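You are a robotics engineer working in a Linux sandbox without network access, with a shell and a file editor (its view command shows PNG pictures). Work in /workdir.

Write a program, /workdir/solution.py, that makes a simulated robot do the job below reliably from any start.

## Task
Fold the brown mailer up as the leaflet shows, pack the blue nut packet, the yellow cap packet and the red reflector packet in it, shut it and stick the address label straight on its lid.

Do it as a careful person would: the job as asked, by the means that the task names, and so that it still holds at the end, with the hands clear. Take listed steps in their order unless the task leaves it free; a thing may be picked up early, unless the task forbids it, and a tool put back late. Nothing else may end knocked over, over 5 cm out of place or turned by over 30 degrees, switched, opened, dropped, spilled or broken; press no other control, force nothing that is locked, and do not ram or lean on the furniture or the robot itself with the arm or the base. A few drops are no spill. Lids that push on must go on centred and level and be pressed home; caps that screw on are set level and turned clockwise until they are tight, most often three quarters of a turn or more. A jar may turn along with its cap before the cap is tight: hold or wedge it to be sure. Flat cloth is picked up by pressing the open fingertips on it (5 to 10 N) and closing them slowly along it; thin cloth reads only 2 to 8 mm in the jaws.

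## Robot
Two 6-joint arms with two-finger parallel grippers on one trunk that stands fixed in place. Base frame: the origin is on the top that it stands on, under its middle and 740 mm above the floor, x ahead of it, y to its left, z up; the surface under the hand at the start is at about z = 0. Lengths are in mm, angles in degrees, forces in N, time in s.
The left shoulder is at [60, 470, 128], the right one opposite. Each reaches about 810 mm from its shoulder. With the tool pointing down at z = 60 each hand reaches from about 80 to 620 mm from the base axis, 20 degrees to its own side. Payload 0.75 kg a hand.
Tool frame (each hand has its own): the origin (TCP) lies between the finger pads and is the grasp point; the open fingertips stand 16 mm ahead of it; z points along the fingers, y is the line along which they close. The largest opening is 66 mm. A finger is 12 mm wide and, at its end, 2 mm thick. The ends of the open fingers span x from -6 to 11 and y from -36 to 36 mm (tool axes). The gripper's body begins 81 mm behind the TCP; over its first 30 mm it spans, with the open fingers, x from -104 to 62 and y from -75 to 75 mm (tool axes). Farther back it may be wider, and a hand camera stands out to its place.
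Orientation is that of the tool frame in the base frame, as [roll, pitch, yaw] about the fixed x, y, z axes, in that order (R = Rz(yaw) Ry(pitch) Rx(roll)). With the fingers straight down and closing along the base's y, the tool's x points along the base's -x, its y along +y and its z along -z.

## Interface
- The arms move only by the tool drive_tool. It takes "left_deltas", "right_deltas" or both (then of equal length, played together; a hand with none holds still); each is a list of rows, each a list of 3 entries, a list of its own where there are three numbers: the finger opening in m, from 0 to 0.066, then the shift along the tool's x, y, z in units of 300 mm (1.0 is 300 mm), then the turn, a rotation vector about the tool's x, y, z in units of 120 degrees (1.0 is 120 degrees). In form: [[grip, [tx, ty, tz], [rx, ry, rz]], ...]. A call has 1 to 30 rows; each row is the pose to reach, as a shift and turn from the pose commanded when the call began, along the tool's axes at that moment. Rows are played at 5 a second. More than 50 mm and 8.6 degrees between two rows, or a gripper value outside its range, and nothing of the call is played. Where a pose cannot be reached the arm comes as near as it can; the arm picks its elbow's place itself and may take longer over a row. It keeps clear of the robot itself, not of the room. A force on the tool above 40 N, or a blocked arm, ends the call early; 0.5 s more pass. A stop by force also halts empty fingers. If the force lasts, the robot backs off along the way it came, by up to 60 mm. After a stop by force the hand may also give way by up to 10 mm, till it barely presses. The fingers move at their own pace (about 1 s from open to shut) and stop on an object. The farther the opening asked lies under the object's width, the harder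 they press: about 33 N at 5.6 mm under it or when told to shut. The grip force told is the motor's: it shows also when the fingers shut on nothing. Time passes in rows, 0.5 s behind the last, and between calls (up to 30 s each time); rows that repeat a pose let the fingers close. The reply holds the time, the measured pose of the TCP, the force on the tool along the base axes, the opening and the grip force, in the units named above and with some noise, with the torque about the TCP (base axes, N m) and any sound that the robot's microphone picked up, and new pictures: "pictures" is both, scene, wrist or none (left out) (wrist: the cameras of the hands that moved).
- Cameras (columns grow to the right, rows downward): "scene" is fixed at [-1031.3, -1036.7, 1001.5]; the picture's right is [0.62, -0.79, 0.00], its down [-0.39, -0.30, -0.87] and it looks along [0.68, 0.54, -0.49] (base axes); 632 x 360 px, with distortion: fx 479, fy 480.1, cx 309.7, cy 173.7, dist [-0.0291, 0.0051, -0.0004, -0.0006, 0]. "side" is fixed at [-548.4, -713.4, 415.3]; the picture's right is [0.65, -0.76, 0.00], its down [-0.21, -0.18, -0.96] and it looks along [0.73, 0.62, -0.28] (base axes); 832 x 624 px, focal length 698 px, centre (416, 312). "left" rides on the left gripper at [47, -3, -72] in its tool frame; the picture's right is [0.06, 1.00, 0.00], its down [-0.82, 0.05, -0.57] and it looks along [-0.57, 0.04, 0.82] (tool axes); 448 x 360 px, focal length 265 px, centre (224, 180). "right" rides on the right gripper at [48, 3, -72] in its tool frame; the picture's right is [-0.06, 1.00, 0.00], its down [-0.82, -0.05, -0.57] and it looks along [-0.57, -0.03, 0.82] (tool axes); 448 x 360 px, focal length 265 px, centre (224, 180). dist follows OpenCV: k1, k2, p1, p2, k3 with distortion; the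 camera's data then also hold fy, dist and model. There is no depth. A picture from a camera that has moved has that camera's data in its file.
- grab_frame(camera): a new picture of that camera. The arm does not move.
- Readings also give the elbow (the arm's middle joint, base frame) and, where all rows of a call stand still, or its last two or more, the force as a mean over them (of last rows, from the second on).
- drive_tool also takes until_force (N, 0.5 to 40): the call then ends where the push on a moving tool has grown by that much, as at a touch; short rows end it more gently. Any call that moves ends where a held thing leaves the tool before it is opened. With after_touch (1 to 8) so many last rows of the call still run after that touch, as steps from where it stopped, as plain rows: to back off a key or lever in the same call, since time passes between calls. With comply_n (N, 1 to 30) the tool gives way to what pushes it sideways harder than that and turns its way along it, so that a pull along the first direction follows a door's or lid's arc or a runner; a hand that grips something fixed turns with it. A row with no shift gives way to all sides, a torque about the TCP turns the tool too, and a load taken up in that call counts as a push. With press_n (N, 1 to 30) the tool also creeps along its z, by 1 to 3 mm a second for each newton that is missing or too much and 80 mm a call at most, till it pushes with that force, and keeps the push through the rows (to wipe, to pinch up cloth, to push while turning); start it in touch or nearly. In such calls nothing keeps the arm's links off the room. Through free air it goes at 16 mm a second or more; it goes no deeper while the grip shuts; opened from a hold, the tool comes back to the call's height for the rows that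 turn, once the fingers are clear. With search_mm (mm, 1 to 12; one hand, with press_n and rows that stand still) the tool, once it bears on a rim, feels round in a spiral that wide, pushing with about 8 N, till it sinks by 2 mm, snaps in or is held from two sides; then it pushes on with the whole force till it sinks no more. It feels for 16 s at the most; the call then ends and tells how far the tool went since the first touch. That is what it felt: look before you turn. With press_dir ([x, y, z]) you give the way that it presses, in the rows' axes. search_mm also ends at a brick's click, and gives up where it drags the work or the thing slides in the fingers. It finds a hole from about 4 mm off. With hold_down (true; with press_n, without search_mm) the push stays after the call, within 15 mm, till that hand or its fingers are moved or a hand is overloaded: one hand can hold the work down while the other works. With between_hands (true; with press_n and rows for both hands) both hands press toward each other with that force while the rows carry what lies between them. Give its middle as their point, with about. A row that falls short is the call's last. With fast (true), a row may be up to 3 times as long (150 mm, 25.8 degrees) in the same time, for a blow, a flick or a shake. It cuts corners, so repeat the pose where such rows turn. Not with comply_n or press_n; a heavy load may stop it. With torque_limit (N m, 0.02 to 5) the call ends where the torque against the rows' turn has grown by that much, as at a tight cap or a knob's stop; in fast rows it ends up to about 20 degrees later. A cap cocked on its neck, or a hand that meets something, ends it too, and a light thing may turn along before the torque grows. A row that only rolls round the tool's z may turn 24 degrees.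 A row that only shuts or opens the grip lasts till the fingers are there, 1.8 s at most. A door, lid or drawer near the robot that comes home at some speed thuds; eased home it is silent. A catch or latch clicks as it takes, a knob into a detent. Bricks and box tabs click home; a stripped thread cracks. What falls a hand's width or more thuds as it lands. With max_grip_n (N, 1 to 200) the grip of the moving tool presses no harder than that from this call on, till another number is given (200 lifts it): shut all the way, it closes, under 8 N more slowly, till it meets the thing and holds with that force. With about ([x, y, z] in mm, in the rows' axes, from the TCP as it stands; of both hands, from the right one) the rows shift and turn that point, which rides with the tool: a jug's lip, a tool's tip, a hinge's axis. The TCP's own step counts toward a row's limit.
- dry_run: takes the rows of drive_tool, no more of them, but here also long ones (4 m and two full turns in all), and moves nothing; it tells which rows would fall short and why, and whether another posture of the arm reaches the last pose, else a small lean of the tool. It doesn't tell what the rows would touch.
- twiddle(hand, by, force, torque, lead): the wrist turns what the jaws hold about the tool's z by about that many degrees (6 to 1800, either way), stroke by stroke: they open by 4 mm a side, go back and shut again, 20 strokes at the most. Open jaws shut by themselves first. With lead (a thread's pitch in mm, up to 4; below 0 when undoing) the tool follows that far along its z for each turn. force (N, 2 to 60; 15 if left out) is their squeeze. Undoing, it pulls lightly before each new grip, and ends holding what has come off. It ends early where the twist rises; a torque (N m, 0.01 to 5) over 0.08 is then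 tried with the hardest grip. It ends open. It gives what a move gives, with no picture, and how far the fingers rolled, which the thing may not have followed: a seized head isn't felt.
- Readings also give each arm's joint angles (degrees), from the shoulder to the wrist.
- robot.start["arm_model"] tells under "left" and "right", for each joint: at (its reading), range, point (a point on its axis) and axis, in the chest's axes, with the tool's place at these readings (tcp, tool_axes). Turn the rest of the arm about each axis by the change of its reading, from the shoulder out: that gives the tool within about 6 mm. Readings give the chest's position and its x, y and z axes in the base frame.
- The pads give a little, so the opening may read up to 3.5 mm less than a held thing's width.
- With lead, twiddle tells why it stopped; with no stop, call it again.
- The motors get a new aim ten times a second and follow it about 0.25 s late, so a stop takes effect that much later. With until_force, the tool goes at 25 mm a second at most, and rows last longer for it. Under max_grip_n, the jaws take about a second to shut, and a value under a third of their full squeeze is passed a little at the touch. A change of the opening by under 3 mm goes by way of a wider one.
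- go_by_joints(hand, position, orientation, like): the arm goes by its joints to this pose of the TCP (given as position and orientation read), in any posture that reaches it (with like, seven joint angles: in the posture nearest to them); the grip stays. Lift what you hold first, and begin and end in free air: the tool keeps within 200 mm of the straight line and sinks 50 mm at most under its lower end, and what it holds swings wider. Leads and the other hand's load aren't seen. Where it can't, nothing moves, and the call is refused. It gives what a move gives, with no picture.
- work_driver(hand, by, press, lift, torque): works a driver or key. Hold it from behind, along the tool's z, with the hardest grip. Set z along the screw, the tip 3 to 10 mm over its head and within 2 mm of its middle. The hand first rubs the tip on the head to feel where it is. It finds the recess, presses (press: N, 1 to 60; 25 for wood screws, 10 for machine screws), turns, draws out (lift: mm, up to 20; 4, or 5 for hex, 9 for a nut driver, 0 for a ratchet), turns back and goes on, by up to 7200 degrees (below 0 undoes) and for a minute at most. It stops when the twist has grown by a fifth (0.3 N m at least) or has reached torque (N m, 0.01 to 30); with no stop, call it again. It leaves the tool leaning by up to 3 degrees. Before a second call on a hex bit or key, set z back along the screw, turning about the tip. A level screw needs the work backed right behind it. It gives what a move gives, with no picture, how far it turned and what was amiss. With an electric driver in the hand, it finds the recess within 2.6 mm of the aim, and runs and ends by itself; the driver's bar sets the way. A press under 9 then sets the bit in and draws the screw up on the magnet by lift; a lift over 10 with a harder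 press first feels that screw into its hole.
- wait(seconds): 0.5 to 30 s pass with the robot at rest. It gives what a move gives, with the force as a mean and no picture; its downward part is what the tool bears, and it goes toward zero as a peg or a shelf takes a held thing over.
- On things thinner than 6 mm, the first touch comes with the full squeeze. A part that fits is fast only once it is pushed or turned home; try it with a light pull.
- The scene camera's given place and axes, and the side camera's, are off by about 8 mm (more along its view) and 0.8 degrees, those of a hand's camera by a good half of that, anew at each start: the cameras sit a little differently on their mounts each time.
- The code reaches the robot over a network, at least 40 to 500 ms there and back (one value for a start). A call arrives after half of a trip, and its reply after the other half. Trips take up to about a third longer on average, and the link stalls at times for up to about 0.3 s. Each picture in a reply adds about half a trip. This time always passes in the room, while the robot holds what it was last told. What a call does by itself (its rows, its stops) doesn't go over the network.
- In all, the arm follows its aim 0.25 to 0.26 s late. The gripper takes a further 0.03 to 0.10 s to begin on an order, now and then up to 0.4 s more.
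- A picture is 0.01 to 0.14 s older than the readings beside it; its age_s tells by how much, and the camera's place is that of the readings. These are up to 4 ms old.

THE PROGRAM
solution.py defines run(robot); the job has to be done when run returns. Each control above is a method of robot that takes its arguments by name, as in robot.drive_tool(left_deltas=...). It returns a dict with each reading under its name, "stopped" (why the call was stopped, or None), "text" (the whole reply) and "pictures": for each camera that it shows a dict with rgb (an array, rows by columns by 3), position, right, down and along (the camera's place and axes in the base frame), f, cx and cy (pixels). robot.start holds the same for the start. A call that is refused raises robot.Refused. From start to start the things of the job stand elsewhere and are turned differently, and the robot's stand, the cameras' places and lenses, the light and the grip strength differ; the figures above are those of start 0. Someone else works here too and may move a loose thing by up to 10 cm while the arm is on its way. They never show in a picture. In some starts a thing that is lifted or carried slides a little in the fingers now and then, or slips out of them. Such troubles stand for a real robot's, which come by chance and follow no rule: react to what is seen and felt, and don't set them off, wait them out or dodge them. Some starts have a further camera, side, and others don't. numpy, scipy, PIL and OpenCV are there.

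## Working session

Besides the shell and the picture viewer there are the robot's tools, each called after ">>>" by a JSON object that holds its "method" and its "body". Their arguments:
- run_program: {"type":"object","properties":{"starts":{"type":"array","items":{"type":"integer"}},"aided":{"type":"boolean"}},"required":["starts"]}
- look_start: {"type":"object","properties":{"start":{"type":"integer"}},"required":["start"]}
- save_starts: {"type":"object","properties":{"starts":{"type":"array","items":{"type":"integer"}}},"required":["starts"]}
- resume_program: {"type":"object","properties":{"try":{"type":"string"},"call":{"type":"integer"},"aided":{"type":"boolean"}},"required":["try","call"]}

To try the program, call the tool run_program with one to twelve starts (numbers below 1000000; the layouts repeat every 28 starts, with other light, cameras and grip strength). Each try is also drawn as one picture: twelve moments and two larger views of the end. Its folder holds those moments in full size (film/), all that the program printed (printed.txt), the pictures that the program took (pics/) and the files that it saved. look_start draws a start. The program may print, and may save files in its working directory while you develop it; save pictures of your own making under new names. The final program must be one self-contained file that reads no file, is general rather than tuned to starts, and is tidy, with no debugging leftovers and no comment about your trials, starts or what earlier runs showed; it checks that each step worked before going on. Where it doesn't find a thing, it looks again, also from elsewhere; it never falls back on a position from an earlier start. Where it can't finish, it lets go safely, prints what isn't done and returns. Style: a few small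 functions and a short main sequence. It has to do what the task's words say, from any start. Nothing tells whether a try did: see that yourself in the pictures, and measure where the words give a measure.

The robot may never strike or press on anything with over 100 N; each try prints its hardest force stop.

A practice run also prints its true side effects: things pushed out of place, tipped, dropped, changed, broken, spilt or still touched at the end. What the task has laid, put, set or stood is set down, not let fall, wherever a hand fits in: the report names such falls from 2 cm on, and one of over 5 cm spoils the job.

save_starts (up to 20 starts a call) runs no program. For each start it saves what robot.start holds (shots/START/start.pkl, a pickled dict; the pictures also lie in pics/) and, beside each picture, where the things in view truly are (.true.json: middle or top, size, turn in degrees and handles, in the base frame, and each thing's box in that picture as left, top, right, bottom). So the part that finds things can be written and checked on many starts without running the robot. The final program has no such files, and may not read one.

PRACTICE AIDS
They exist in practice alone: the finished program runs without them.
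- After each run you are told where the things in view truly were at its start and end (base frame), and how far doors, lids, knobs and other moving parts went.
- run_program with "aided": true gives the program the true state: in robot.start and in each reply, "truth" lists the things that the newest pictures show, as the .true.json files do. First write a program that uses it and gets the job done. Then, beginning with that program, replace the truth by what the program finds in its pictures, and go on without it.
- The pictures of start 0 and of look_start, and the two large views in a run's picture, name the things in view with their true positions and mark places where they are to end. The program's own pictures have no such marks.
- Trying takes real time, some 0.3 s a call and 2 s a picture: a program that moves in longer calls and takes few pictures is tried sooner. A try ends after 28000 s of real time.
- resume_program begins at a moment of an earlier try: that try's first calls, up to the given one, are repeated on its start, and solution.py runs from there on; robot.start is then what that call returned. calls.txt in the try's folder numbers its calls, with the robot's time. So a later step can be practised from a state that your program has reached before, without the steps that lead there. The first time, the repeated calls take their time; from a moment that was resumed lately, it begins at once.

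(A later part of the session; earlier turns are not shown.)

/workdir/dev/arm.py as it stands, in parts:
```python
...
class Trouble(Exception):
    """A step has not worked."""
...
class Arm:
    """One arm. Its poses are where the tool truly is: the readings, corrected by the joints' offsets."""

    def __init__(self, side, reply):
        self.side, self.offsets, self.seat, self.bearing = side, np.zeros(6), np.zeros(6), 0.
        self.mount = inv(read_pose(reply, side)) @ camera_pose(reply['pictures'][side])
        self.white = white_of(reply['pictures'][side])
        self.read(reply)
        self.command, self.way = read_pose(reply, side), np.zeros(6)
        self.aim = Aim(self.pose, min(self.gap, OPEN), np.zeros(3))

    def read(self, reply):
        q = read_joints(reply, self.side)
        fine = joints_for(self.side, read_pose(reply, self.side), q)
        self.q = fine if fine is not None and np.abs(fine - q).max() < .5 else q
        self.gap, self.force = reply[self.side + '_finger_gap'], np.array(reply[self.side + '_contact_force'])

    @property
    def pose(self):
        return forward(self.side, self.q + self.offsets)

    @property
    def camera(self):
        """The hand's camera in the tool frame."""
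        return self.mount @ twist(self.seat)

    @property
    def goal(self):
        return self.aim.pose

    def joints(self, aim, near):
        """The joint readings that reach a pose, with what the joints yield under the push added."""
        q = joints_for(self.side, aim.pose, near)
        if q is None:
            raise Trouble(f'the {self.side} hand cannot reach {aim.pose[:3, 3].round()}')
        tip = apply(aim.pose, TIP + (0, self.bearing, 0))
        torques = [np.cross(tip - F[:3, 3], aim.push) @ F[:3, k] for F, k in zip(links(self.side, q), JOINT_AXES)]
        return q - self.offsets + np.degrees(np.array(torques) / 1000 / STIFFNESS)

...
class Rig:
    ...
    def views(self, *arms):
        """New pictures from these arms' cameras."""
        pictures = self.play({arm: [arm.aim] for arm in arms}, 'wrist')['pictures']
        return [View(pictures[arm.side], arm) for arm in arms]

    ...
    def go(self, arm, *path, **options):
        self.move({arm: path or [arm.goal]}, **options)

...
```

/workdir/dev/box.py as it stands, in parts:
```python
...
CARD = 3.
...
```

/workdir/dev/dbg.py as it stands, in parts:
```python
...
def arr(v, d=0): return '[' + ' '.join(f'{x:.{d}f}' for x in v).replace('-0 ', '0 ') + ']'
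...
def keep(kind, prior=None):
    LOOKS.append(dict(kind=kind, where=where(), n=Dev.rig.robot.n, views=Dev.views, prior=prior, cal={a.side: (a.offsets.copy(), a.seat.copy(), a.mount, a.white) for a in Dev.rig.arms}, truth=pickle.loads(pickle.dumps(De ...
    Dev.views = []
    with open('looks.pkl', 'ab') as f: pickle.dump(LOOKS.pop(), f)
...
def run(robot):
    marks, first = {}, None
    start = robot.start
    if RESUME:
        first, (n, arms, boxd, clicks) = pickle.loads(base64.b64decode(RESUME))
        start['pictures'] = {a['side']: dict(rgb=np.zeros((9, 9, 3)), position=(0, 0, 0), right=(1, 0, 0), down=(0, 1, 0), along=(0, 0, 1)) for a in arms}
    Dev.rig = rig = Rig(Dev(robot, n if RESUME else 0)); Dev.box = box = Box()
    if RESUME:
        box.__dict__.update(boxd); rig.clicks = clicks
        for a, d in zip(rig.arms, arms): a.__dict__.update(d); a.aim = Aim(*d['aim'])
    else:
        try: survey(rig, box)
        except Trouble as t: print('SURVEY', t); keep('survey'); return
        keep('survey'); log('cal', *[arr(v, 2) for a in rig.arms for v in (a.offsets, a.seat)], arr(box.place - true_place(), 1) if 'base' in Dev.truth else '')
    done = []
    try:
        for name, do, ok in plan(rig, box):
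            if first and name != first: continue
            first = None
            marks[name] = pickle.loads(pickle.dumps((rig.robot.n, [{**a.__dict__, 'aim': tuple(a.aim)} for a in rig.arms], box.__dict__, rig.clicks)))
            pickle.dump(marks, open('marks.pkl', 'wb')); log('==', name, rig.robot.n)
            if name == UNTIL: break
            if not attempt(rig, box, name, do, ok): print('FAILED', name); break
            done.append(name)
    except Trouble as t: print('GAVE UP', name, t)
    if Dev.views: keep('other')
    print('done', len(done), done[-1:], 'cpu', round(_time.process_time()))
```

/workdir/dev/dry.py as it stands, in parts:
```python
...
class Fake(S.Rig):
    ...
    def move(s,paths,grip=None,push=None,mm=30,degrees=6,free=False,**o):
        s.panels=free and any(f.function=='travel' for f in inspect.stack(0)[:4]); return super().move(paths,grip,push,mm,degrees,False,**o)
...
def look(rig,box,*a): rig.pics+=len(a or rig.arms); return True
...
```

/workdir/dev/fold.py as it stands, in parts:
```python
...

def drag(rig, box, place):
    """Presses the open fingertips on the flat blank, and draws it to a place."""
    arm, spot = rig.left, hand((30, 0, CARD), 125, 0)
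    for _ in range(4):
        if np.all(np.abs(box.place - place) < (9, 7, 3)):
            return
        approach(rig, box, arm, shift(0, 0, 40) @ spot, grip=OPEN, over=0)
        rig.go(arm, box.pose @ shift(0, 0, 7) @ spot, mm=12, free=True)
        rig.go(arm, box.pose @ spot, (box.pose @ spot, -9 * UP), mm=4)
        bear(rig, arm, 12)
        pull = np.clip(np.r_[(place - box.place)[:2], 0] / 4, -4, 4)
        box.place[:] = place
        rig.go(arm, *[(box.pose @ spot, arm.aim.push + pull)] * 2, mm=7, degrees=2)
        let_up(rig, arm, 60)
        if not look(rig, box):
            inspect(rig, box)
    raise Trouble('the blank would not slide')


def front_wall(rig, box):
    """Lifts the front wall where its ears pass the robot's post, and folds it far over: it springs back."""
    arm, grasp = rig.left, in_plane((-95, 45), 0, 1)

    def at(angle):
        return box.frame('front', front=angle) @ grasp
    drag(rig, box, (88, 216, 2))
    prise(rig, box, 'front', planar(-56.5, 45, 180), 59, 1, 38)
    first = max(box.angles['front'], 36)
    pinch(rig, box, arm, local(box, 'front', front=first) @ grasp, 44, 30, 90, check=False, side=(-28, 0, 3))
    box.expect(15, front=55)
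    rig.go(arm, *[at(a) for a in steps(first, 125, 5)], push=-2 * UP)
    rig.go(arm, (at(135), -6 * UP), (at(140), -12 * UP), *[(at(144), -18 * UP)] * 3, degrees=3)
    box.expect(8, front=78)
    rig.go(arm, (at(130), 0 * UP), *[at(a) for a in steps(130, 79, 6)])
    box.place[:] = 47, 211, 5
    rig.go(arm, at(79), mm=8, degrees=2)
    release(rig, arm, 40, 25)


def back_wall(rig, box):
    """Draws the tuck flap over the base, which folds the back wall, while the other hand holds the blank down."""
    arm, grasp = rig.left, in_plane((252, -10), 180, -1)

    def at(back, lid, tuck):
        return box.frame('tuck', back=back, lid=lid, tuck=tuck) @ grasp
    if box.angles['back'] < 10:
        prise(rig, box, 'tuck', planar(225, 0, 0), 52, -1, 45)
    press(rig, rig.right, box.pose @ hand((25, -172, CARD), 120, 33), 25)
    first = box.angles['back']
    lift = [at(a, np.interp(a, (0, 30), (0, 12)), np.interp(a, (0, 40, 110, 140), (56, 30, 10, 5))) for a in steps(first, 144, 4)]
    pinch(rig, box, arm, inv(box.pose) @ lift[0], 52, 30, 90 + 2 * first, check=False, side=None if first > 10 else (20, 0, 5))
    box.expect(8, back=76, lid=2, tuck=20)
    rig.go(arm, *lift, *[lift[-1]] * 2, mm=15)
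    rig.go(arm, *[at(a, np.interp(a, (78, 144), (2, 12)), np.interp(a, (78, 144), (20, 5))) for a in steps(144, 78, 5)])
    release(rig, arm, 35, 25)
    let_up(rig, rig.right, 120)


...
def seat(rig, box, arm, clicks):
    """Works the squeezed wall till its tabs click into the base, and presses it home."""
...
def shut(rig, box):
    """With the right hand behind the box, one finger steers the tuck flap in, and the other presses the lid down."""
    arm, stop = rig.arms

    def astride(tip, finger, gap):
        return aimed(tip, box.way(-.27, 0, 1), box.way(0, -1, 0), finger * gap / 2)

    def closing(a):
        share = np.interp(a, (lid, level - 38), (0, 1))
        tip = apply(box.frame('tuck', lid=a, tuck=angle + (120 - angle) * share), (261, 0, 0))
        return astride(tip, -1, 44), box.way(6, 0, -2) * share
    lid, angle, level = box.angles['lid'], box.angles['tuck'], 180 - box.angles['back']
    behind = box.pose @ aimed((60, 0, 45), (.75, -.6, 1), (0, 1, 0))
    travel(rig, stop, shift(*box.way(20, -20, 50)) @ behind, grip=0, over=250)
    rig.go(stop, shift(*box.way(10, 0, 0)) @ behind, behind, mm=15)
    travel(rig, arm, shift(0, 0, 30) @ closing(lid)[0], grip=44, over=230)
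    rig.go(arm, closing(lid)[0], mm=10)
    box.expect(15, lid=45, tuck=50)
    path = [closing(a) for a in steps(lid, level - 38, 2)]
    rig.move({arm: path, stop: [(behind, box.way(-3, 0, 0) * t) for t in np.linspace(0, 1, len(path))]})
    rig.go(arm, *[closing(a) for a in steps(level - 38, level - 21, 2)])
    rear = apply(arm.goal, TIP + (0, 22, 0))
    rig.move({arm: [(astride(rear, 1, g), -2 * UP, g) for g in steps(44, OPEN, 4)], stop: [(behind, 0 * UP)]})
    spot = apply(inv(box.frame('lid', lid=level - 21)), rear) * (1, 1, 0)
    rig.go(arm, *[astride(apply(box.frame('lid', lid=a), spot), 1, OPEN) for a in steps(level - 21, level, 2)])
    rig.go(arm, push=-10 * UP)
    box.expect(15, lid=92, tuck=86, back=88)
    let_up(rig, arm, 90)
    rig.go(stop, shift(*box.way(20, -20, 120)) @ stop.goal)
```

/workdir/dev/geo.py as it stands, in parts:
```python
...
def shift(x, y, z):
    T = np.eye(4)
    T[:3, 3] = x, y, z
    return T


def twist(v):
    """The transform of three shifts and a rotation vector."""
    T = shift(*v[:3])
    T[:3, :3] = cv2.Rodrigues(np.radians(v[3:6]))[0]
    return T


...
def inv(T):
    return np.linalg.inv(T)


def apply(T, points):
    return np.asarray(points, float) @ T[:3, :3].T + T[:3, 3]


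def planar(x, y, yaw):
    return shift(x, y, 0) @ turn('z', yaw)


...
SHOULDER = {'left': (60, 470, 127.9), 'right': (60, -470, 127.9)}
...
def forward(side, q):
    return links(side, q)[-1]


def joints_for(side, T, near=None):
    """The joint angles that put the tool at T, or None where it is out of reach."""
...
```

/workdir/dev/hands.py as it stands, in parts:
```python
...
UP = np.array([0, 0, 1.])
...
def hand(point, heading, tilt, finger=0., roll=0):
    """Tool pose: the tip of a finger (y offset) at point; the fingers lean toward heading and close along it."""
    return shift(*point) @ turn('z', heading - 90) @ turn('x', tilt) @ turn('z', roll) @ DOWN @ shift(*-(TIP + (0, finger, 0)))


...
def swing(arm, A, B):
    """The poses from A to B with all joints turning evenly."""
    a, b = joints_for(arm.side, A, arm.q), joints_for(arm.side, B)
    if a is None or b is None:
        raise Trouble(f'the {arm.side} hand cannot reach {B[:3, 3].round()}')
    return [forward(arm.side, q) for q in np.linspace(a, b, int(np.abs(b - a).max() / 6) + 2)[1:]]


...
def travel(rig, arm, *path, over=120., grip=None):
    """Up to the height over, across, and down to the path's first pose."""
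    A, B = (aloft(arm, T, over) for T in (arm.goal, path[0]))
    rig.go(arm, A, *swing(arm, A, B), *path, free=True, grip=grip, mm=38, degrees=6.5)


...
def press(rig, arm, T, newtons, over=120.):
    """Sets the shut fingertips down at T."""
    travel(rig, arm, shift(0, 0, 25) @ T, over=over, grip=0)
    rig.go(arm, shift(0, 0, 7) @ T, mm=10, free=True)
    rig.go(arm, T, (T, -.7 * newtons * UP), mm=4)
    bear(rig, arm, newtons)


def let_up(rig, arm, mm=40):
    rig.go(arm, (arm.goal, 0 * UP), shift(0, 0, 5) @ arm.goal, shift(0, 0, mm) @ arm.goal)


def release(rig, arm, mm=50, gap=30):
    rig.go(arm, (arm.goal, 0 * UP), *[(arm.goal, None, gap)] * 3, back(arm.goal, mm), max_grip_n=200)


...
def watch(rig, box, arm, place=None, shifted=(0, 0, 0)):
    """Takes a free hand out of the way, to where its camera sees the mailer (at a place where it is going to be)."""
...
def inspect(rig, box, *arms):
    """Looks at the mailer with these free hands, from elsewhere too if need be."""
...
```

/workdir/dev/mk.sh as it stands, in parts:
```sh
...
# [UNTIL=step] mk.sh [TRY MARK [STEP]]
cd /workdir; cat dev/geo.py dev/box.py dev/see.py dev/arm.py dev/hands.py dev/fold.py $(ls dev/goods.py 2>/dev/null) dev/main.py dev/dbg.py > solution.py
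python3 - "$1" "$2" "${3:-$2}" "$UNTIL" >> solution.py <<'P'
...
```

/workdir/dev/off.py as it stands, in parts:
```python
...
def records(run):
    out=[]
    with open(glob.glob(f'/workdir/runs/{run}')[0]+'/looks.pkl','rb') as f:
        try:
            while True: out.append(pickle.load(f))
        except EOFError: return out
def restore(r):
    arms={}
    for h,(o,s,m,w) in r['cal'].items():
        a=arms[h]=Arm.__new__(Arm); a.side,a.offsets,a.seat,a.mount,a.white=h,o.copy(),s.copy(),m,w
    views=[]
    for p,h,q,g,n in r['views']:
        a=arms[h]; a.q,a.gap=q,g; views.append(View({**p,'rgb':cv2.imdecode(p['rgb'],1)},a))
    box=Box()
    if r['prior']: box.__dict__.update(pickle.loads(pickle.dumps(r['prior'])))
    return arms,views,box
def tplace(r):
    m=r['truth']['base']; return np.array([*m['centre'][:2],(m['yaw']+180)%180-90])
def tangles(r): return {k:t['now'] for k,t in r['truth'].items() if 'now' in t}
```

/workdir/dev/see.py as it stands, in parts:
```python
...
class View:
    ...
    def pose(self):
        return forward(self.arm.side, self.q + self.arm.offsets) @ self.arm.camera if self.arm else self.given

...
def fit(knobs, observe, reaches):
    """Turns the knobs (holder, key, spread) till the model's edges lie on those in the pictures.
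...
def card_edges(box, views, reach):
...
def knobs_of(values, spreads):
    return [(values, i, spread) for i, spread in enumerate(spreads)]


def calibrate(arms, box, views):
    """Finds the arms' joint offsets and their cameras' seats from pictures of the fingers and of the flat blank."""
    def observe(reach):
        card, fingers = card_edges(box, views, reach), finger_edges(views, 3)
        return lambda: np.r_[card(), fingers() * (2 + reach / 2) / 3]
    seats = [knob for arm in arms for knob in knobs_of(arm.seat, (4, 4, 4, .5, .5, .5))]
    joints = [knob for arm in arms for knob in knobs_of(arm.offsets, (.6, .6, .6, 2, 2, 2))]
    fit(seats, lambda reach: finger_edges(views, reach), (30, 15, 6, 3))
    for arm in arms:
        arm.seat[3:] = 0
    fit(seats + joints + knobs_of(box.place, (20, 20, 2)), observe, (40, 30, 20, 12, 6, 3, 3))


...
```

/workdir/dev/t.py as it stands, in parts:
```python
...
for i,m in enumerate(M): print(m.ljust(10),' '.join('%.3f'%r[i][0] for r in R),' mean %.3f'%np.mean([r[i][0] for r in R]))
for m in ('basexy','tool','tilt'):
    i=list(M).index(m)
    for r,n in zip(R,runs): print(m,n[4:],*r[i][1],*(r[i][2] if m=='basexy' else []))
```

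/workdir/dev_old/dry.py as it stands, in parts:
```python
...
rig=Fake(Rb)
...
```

```bash
cd /workdir; python3 - <<'E'
s=open('dev/t.py').read()
a=s.index("M={"); b=s.index("def job")
s=s[:a]+"M={'b+t':[0,1,3,4],'bz+t':[0,1,2,3,4],'bz+t+links':[0,1,2,3,4,6,7],'bz+t+tool':[0,1,2,3,4,8,9,10],'bz+t+side':[0,1,2,3,4,5]}\n"+s[b:]
s=s.replace("for m in ('basexy','tool','tilt')","for m in ('bz+t','bz+t+tool')").replace("m=='basexy'","m=='bz+t'")
open('dev/t.py','w').write(s)
E
OMP_NUM_THREADS=1 python3 dev/t.py
```

```text
b+t        0.584 0.534 0.508 0.386 0.445 0.644 0.439 0.416  mean 0.495
bz+t       0.564 0.515 0.496 0.378 0.432 0.638 0.437 0.410  mean 0.484
bz+t+links 0.543 0.512 0.485 0.375 0.427 0.629 0.422 0.402  mean 0.474
bz+t+tool  0.562 0.508 0.482 0.377 0.422 0.622 0.427 0.408  mean 0.476
bz+t+side  0.550 0.516 0.491 0.373 0.428 0.640 0.436 0.409  mean 0.480
bz+t start11 [-7.5  0.5 -3.6 -0.4  0.6] [ 0.3 -4.7  0.2  0.1  0.6] [-1.6 -1.3  0.2  3.3 -2.8  0.6] [-1.8 -0.4 -0.5  5.9  1.1 -2.1]
bz+t start5 [-0.4 -1.  -1.3 -0.1 -0.4] [-9.   0.7 -5.7  0.6 -0.8] [-1.  -0.2  0.4  3.  -0.3 -1. ] [ 0.5  0.7 -0.  -1.7 -1.9 -2.1]
bz+t start12 [-5.9 -2.3 -2.1 -0.1 -0. ] [ 4.2 -1.4 -1.9  0.3 -0.5] [-0.4 -0.2 -0.4  2.  -0.8  1.1] [ 0.1  0.5  0.   0.2  0.9 -2.6]
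bz+t start1 [ 3.5 -2.2 -0.8  0.2 -0.7] [-1.9  0.4 -3.4  0.4  0.2] [-0.9  0.2  0.2  2.3  0.9 -3. ] [-0.8 -0.3  0.6  0.2  0.9  1.8]
bz+t start8 [-1.8  1.9 -2.2 -0.3 -0.1] [-2.3  1.8 -0.8 -0.1 -0.2] [ 0.3  0.  -0.4 -1.2  0.3 -0.3] [ 0.1 -0.   0.4 -1.4  0.3 -4.9]
bz+t start10 [ 0.7 -1.5 -1.1  0.3 -0.7] [-1.6 -1.9 -5.2  0.8 -0.6] [ 0.2  0.2 -0.   1.2  1.7 -2.1] [-0.4  0.5 -0.2  2.1 -0.8  1.2]
bz+t start18 [ 5.7  0.1 -0.8 -0.3 -0.5] [-3.4  0.4 -1.4  0.4 -0.4] [ 0.   0.   0.2 -0.8  1.6  1.1] [-0.   0.5  0.4 -1.1  0.1 -0.6]
bz+t start3 [-1.1 -0.9 -0.2  0.1 -0.5] [-2.3 -2.  -2.3  0.2  0.1] [ 0.2  0.3 -0.1 -0.2  0.6 -2. ] [-0.8 -0.2 -0.2  2.2  0.6 -2.9]
bz+t+tool start11 [-9.3  3.9  0.4 -0.4  0.6 -2.5 -0.9  6.3] [-1.3 -3.5 -1.   0.1  0.7  0.4 -0.9 -1.4]
bz+t+tool start5 [-0.6 -0.9 -0.8 -0.1 -0.3 -0.8  0.2  0.5] [-8.9 -0.5 -4.7  0.4 -0.8  0.3  0.1  2. ]
bz+t+tool start12 [-6.  -1.9 -1.6 -0.1 -0.  -0.1 -0.2  1.5] [ 3.1  0.  -2.5  0.3 -0.5  0.7 -0.6 -1.5]
bz+t+tool start1 [ 3.4 -2.3 -0.9  0.2 -0.7  0.3  0.2 -0.1] [-2.1  0.7 -3.2  0.3  0.2  0.5  0.1 -0.1]
bz+t+tool start8 [-1.8  1.9 -2.4 -0.3 -0.1  0.2 -0.4 -0.1] [-3.1  2.2 -0.5 -0.2 -0.2  0.4 -0.3 -0.1]
bz+t+tool start10 [ 1.3 -0.2 -1.   0.1 -0.7  0.3 -0.4  1.9] [-2.2 -2.2 -3.9  0.6 -0.4 -0.4 -0.6  1.1]
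bz+t+tool start18 [ 5.7  0.5 -0.3 -0.3 -0.4 -0.4  0.1  0.9] [-4.   1.  -1.7  0.4 -0.4  0.4 -0.2 -0.5]
bz+t+tool start3 [-1.2 -0.8  0.1  0.1 -0.5 -0.3  0.3  0.4] [-2.2 -2.3 -1.7  0.2  0.2 -0.  -0.   0.6]
```

```bash
cd /workdir; python3 - <<'E'
s=open('dev/see.py').read()
s=s.replace("return forward(self.arm.side, self.q + self.arm.offsets) @ self.arm.camera if self.arm else self.given","return self.arm.true(self.q) @ self.arm.camera if self.arm else self.given")
s=s.replace("knobs_of(arm.seat, (4, 4, 4, .5, .5, .5))]","knobs_of(arm.seat, (4, 4, 7, .5, .5, .5))]")
s=s.replace("for knob in knobs_of(arm.offsets, (.6, .6, .6, 2, 2, 2))]","\n              for knob in knobs_of(arm.offsets, (.7, .6, .5, 2.5, 2, 2.5)) + knobs_of(arm.stand, (4.5, 2, 1.5, .4, .45))]").replace("for arm in arms \n","for arm in arms\n")
s=s.replace("Finds the arms' joint offsets and their cameras' seats from","Finds the arms' stands, their joints' offsets and their cameras' seats from")
open('dev/see.py','w').write(s)
s=open('dev/arm.py').read()
s=s.replace("self.side, self.offsets, self.seat, self.bearing = side, np.zeros(6), np.zeros(6), 0.","self.side, self.bearing = side, 0.\n        self.stand, self.offsets, self.seat = np.zeros((3, 6))")
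s=s.replace('''    @property
    def pose(self):
        return forward(self.side, self.q + self.offsets)
''','''    @property
    def footing(self):
        """The transform from where the arm should stand to where it does."""
        return shift(*SHOULDER[self.side]) @ twist(self.stand) @ inv(shift(*SHOULDER[self.side]))

    def true(self, q):
        return self.footing @ forward(self.side, q + self.offsets)

    @property
    def pose(self):
        return self.true(self.q)
''')
s=s.replace("q = joints_for(self.side, aim.pose, near)","q = joints_for(self.side, inv(self.footing) @ aim.pose, near)")
s=s.replace("the readings, corrected by the joints' offsets.","the readings, corrected by its stand and its joints' offsets.")
open('dev/arm.py','w').write(s)
s=open('dev/dbg.py').read()
s=s.replace("a.mount, a.white)","a.mount, a.white, a.stand.copy())").replace("for v in (a.offsets, a.seat)]","for v in (a.offsets, a.stand[:5])]").replace("arr(v, 2) for a in rig","arr(v, 1) for a in rig")
open('dev/dbg.py','w').write(s)
s=open('dev/off.py').read()
s=s.replace("for h,(o,s,m,w) in r['cal'].items():","for h,(o,s,m,w,*st) in r['cal'].items():").replace("h,o.copy(),s.copy(),m,w","h,o.copy(),s.copy(),m,w; a.stand=st[0].copy() if st else np.zeros(6)")
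open('dev/off.py','w').write(s)
s=open('dev/hands.py').read()
s=s.replace("np.abs(b - a).max() / 6) + 2","np.abs(b - a).max() / 12) + 2")
s=s.replace("rig.go(arm, A, *swing(arm, A, B), *path, free=True, grip=grip, mm=38, degrees=6.5)","rig.go(arm, A, A, *swing(arm, A, B), B, *path, path[-1], free=True, grip=grip, mm=48, degrees=15, fast=True)")
a=s.index("def let_up("); b=s.index("def release(")
s=s[:a]+'''def let_up(rig, *arms, mm=40):
    rig.move({arm: [(arm.goal, 0 * UP), shift(0, 0, 5) @ arm.goal, shift(0, 0, mm) @ arm.goal] for arm in arms})


'''+s[b:]
open('dev/hands.py','w').write(s)
s=open('dev/fold.py').read()
s=s.replace("let_up(rig, rig.right, 120)","let_up(rig, rig.right, mm=120)").replace("let_up(rig, arm, 90)","let_up(rig, arm, mm=90)")
a=s.index("def drag("); b=s.index("def front_wall(")
s=s[:a]+'''def drag(rig, box, place):
    """Each hand presses its fingertips on the flat blank, and together they draw it to a place."""
    def spot(arm, at):
        point, heading, tilt = ((50, 60, CARD), 110, 0) if arm is rig.left else ((150, -85, CARD), 85, 30)
        return hand(apply(planar(*at), point), heading, tilt)
    for _ in range(4):
        if np.all(np.abs(box.place - place) < (10, 8, 3.5)):
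            return
        for arm in rig.arms:
            press(rig, arm, spot(arm, box.place), 11)
        path = np.linspace(box.place, place, int(np.max(np.abs(box.place - place) / (6, 6, 2))) + 2)
        box.place[:] = place
        rig.move({arm: [spot(arm, at) for at in (*path, place)] for arm in rig.arms})
        let_up(rig, *rig.arms, mm=60)
        watch(rig, box, rig.right)
        if not look(rig, box):
            inspect(rig, box)
    raise Trouble('the blank would not slide')


'''+s[b:]
open('dev/fold.py','w').write(s)
E
cat > dev/t.py <<'E'
exec(open('/workdir/dev/off.py').read())
for run in ('048_start3','049_start11','049_start5','049_start18'):
  R=records(run)
  for new in (0,1):
    arms,views,box=restore(R[0]); A=list(arms.values())
    if new:
        for a in A: a.offsets[:]=0; a.seat[:]=0
        box.place[:]=tplace(R[0])+(15,15,1); t=time.time(); calibrate(A,box,views); print(run,'%.1fs'%(time.time()-t),(box.place-tplace(R[0])).round(1),*[x.round(1) for a in A for x in(a.offsets,a.stand[:5])])
    out=[]
    for r in R[1:][::1 if '048' in run else 4]:
        r['cal']={h:(a.offsets,a.seat,a.mount,a.white,a.stand) for h,a in arms.items()}
        _,vs,b=restore(r)
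        if len(vs)<2 or not r['prior']: continue
        P=[]
        for v in vs:
            b.place[:]=tplace(r); b.angles.update(tangles(r)); fit(knobs_of(b.place,(8,8,3)),lambda reach:card_edges(b,[v],reach),(20,12,7,4,3)); P.append(b.place.copy())
        out.append((P[0]-P[1]).round(1))
    print('  ',new,*out)
E
python3 dev/t.py; sh dev/mk.sh; UNTIL='back wall' python3 dev/dry.py all drag
```

```text
   0 [ 1.  -4.  -0.2] [ 0.9 -4.9 -0.2] [ 0.1 -0.1  0. ] [-0.5  0.4  0.1] [-0.1  1.4  0. ] [ 1.1 -2.   0.3] [ 2.8 -2.5 -0.1] [ 0.  -0.7  0. ]
048_start3 2.3s [1.2 1.6 0.2] [ 0.4  0.2 -0.  -0.2  0.6 -2. ] [-0.5  0.5 -0.2  0.1 -0.5] [-0.6 -0.1 -0.2  2.2  0.5 -2.8] [ 1.2 -0.3 -0.4  0.1  0. ]
   1 [-0.1 -0.3 -0.2] [-0.2 -1.2 -0.3] [-0.1  0.4 -0. ] [-0.3 -0.2 -0. ] [ 0.1  0.4 -0.1] [ 0.2 -2.  -0. ] [ 1.1 -0.1 -0.2] [-0.4 -1.2  0. ]
   0 [ 2.4 -4.3  0.7] [ 2.8 -4.1  0.5] [ 1.1 -2.  -0.2] [ 1.1 -3.1  0.3] [ 1.5 -2.2  0.1]
049_start11 2.3s [4.9 3.  0.1] [-0.9 -0.6  0.1  3.3 -2.9  1.3] [-6.3  1.5 -0.3 -0.   0.4] [-1.6 -0.4 -0.4  5.9  1.  -1.9] [ 6.8 -1.4  0.1  0.2  0.3]
   1 [ 2.3 -4.   0.7] [ 1.9 -4.3  0.7] [ 1.7 -1.1 -0.3] [ 0.7 -4.3  0.5] [ 1.2 -2.9  0.2]
   0 [ 0.2 -1.9  0.4] [-0.9  0.1  0. ] [-0.2  2.7 -0.2] [-1.6  2.5 -0.4] [-1.1  2.5 -0.4]
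049_start5 2.0s [6.2 0.2 0.7] [-0.2 -0.1  0.3  3.  -0.2 -0.7] [ 1.3 -1.1 -0.6  0.  -0.3] [ 0.6  0.4 -0.1 -1.7 -1.9 -2.8] [-0.9  1.3 -0.6 -0.1 -0.3]
   1 [ 1.3 -3.6  0.8] [ 0.4 -1.5  0.5] [-0.3  1.8 -0. ] [-1.   0.7 -0. ] [-0.3  0.8 -0. ]
   0 [-0.5 -1.1 -0.2] [-0.1 -1.2 -0. ] [ 0.4  1.2 -0. ] [-0.3 -2.4  0. ] [-0.1 -1.9  0. ]
049_start18 2.2s [-1.4 -0.1  0.5] [ 0.4  0.   0.2 -0.8  1.6  1.1] [ 2.1 -0.3 -0.2 -0.2 -0.4] [ 0.2  0.3  0.3 -1.1  0.1 -0.8] [-1.3  0.5 -0.3  0.1 -0.2]
   1 [ 1.9 -2.1  0.5] [ 2.2 -2.   0.6] [ 0.3  0.4 -0. ] [ 1.8 -3.5  0.6] [ 2.3 -3.1  0.7]
travel:700<press:713<drag:894 lown=-15@17
press:714<drag:894<front_wall:911 lown=-8@15 R:rail/feeder=10@24
press:715<drag:894<front_wall:911 lown=-8@15
bear:708<press:716<drag:894 lown=-8@15
drag:897<front_wall:911 lown=-8@15
calls 54 sim s 125 pics 19
```

```bash
cd /workdir; grep -n "^def " dev/old/ops.py | tr '\n' ' '; sed -n '/^def pack/,/^def wing\|^def pinch_wing/p' dev/old/ops.py | head -50; sed -n '/^def label_hand/,$p' dev/old/ops.py; ls runs/045_start0/pics runs/044_start0/pics | tail -40 | grep png | tr '\n' ' '
```

```text
18:def hand(point, heading, tilt, finger=0., roll=0): 23:def back(T, mm): 27:def above(T, z): 31:def rest(angle): 35:def steps(a, b, step): 39:def on_flap(angle, r, off=0.): 45:def swing(arm, A, B): 54:def aloft(arm, T, z): 62:def travel(rig, arm, *path, over=120., grip=None, **options): 68:def bear(rig, arm, want, tries=3): 75:def hold_down(rig, arm, T, newtons=22, over=120.): 82:def let_up(rig, arm, mm=40): 86:def try_prise(rig, arm, crease, length, s, top): 111:def prise(rig, box, arm, crease, length, s, top=45): 120:def grasp_pose(point, inward, s): 125:def front_wall(rig, box): 147:def back_wall(rig, box): 171:def aimed(tip, axis, bracket, finger=0.): 180:def park(rig, arm):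 185:def grab_box(rig, box, arm, angle=80): 195:def slide_box(rig, box, arm, pose): 210:def stroke_pose(box, flap, stroke, angle, off=3.): 222:def fold_flap(rig, box, arm, flap): 238:def roll_pose(box, s, angle): 246:def roll_hand(box, s, tip, tilt, finger, roll=0): 252:def release(rig, arm, mm=50, gap=30): 256:def grab_back(rig, box, arm): 265:def raise_side(rig, box, arm, holder, s): 286:def roll_over(rig, box, arm, s): 302:def seat(rig, box, arm, s): 317:def right_ears(rig, box): 327:def right_roll(rig, box): 344:def grab_side(rig, box, arm, s, x=-15, lean=0.): 352:def left_ears(rig, box): 364:def left_roll(rig, box): 371:def left_roll2(rig, box): 378:def pack(rig, box): 403:def bend_wing(rig, box, arm, s): 421:def wings(rig, box): 430:def wings2(rig, box): 440:def tuck(rig, box): 459:def shut(rig, box): 490:def label_hand(frame, pitch, x=-26., z=0.): 496:def tell_label(rig, tag, arm): 502:def take_label(rig, box): 517:def lay_label(rig, box): def pack(rig, box):
    L, R = rig.left, rig.right
    rig.go(L, shift(-30, 60, 0) @ L.goal); park(rig, L)
    slide_box(rig, box, R, planar(226, 48, 0))
    release(rig, R)
    things = {'blue': (17, -185, 3, 45), 'yellow': (28, -265, 7, 46), 'red': (120, -217, -83, 40)}
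    for name, s in (('blue', 1), ('red', -1), ('yellow', 0)):
        x, y, yaw, width = things[name]
        yaw = (yaw + 60) % 180 - 60 + 180 * 0
        G = planar(x, y, yaw) @ aimed((0, 0, 16), UP, (1, 0, 0))
        travel(rig, R, shift(0, 0, 45) @ G, grip=width + 16, over=150)
        rig.go(R, G, mm=12)
        rig.go(R, *[G] * 5, grip=0, max_grip_n=15); show(rig, 'grip', R)
        look(rig, box)
        P = box.pose @ shift(-9, s * (78 - width), 0) @ turn('x', 20 * s, (0, 0, CARD + .5)) @ aimed((0, s * width / 2, CARD + 4.5), UP, (-1, 0, 0))
        door = [shift(*box.pose[:3, :3] @ v) @ P for v in ((-20, -8 * s, 88), (0, -6 * s, 70))]
        travel(rig, R, *door, over=120)
        rig.go(R, shift(0, 0, 12) @ P, free=True, mm=20)
        rig.go(R, P, mm=4); show(rig, 'down', R)
        rig.go(R, *[P] * 4, back(P, 20), *door[::-1], grip=width + 7, max_grip_n=200)
        if 'truth' in rig.reply:
            print([(k[:3], apply(inv(true_box(rig)), t['centre']).round(), t['yaw'], t['tilt']) for k, t in truth(rig).items() if 'packet' in k])
    rig.go(R, shift(-30, 0, 40) @ R.goal); park(rig, R); rig.robot.grab_frame(camera='left') if 'truth' in rig.reply else 0


def bend_wing(rig, box, arm, s):
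    flap = SIDES[s < 0] + ' wing'
    G = aimed((187, s * 117, CARD / 2), (1, s * .55, 0), (0, -s, 0))
    def at(angle):
        return box.frame(flap, **{flap: angle}) @ G
    travel(rig, arm, back(at(0), 50), grip=30, over=230)
    rig.go(arm, at(0), mm=12)
    rig.go(arm, *[at(0)] * 4, grip=0); show(rig, 'pinch', arm)
    for a, b in ((0, 30), (30, 110)):
        rig.go(arm, *[at(x) for x in steps(a, b, 5)]); show(rig, f'wing {b}', arm)
    rig.go(arm, *[at(x) for x in steps(110, 61, 6)])
    release(rig, arm, 45, 20)
    rig.go(arm, shift(*box.pose[:3, 1] * s * 40) @ arm.goal)
    look(rig, box); show(rig, 'released', arm)
    fold_flap(rig, box, arm, flap)
    rig.go(arm, shift(*box.pose[:3, :3] @ (-30, s * 40, 0)) @ arm.goal)


def wings(rig, box):
def label_hand(frame, pitch, x=-26., z=0.):
    """The tool pinching the near end of a label that lies in frame."""
    a = np.radians(pitch)
    return frame @ aimed((x, 0, z), (-np.cos(a), 0, np.sin(a)), (0, 1, 0))


def tell_label(rig, tag, arm):
    if 'truth' in rig.reply:
        t = truth(rig).get('address label')
        print(tag, 'tip', apply(arm.pose, TIP).round(), 'F', arm.force.round(), 'g', arm.gap, t and (t['centre'], t['size'], t['yaw'], t['tilt']))


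def take_label(rig, box):
    L, R = rig.left, rig.right
    park(rig, L)
    S = shift(217, -209, 87) @ turn('z', 5)
    G = label_hand(S, 20)
    travel(rig, R, back(G, 45), grip=30, over=200, pictures='wrist' if 'truth' in rig.reply else 'none')
    rig.go(R, G, mm=10, pictures='wrist'); tell_label(rig, 'at', R)
    rig.go(R, *[G] * 4, grip=0); tell_label(rig, 'pinched', R); snap(rig)
    for x, z in ((1, 8), (4, 20), (9, 35), (12, 60)):
        rig.go(R, label_hand(S, 20, -26 + x, z), mm=4); tell_label(rig, 'peel', R)
    snap(rig)
    for p in (10, 30):
        rig.go(R, label_hand(S, p, -40, 80), pictures='wrist'); tell_label(rig, f'pitch {p}', R); snap(rig)


def lay_label(rig, box):
    L, R = rig.left, rig.right
    box.pose = planar(247, 44, -1); box.angles.update(lid=94, tuck=90)
    look(rig, box)
    S = box.pose @ shift(2, -18, 64.5)
    def held(pitch, x, z):
        return label_hand(S, pitch, x, z)
    travel(rig, R, held(31, -14, 70), over=170)
    rig.go(R, held(31, -13.5, 48), free=True, mm=10); tell_label(rig, 'over', R); print(S[:3, 3])
    for p, x, z in ((31, -13.5, 38), (32, -19, 28), (34, -22.5, 18), (37, -24.5, 9), (40, -25, 4)):
        rig.go(R, held(p, x, z), mm=3); tell_label(rig, 'lay', R)
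    snap(rig)
    def thumb(x, y, z=0):
        return S @ aimed((x, y, z), (.3, .35, 1), (0, 1, 0))
    travel(rig, L, thumb(24, 0, 30), grip=0, over=200)
    rig.go(L, thumb(24, 0, 6), mm=10, free=True)
    rig.go(L, thumb(24, 0), (thumb(24, 0), -7 * UP), mm=3); tell_label(rig, 'pressed', L)
    rig.go(L, thumb(5, 0), mm=5); tell_label(rig, 'wiped', L); snap(rig)
    rig.go(R, *[(R.goal @ shift(0, 0, 0) if 0 else shift(*S[:3, :3] @ (g * .32, 0, g * .38)) @ held(40, -25, 4), None, g) for g in (4, 8, 8)]); tell_label(rig, 'open', R)
    rig.go(R, shift(*S[:3, :3] @ (-8, 0, 0)) @ R.goal, mm=3); tell_label(rig, 'out', R)
    rig.go(R, shift(*S[:3, :3] @ (-12, 0, 3)) @ R.goal, mm=3); tell_label(rig, 'out', R); snap(rig)
    rig.go(R, shift(*S[:3, :3] @ (0, -60, 50)) @ R.goal); tell_label(rig, 'away', R); snap(rig)
    rig.go(L, thumb(-36, 0), mm=5); tell_label(rig, 'wiped', L)
    let_up(rig, L, 90); rig.robot.grab_frame(camera='left') if 'truth' in rig.reply else 0; snap(rig)
    if 'truth' in rig.reply: print(truth(rig).get('address label'), truth(rig).get('lid'))
339_right.png 340_right.png 342_side.png 347_side.png 348_right.png 349_side.png 350_right.png 351_side.png 353_side.png 362_side.png 368_side.png 372_side.png 374_side.png 377_left.png 378_side.png 
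```

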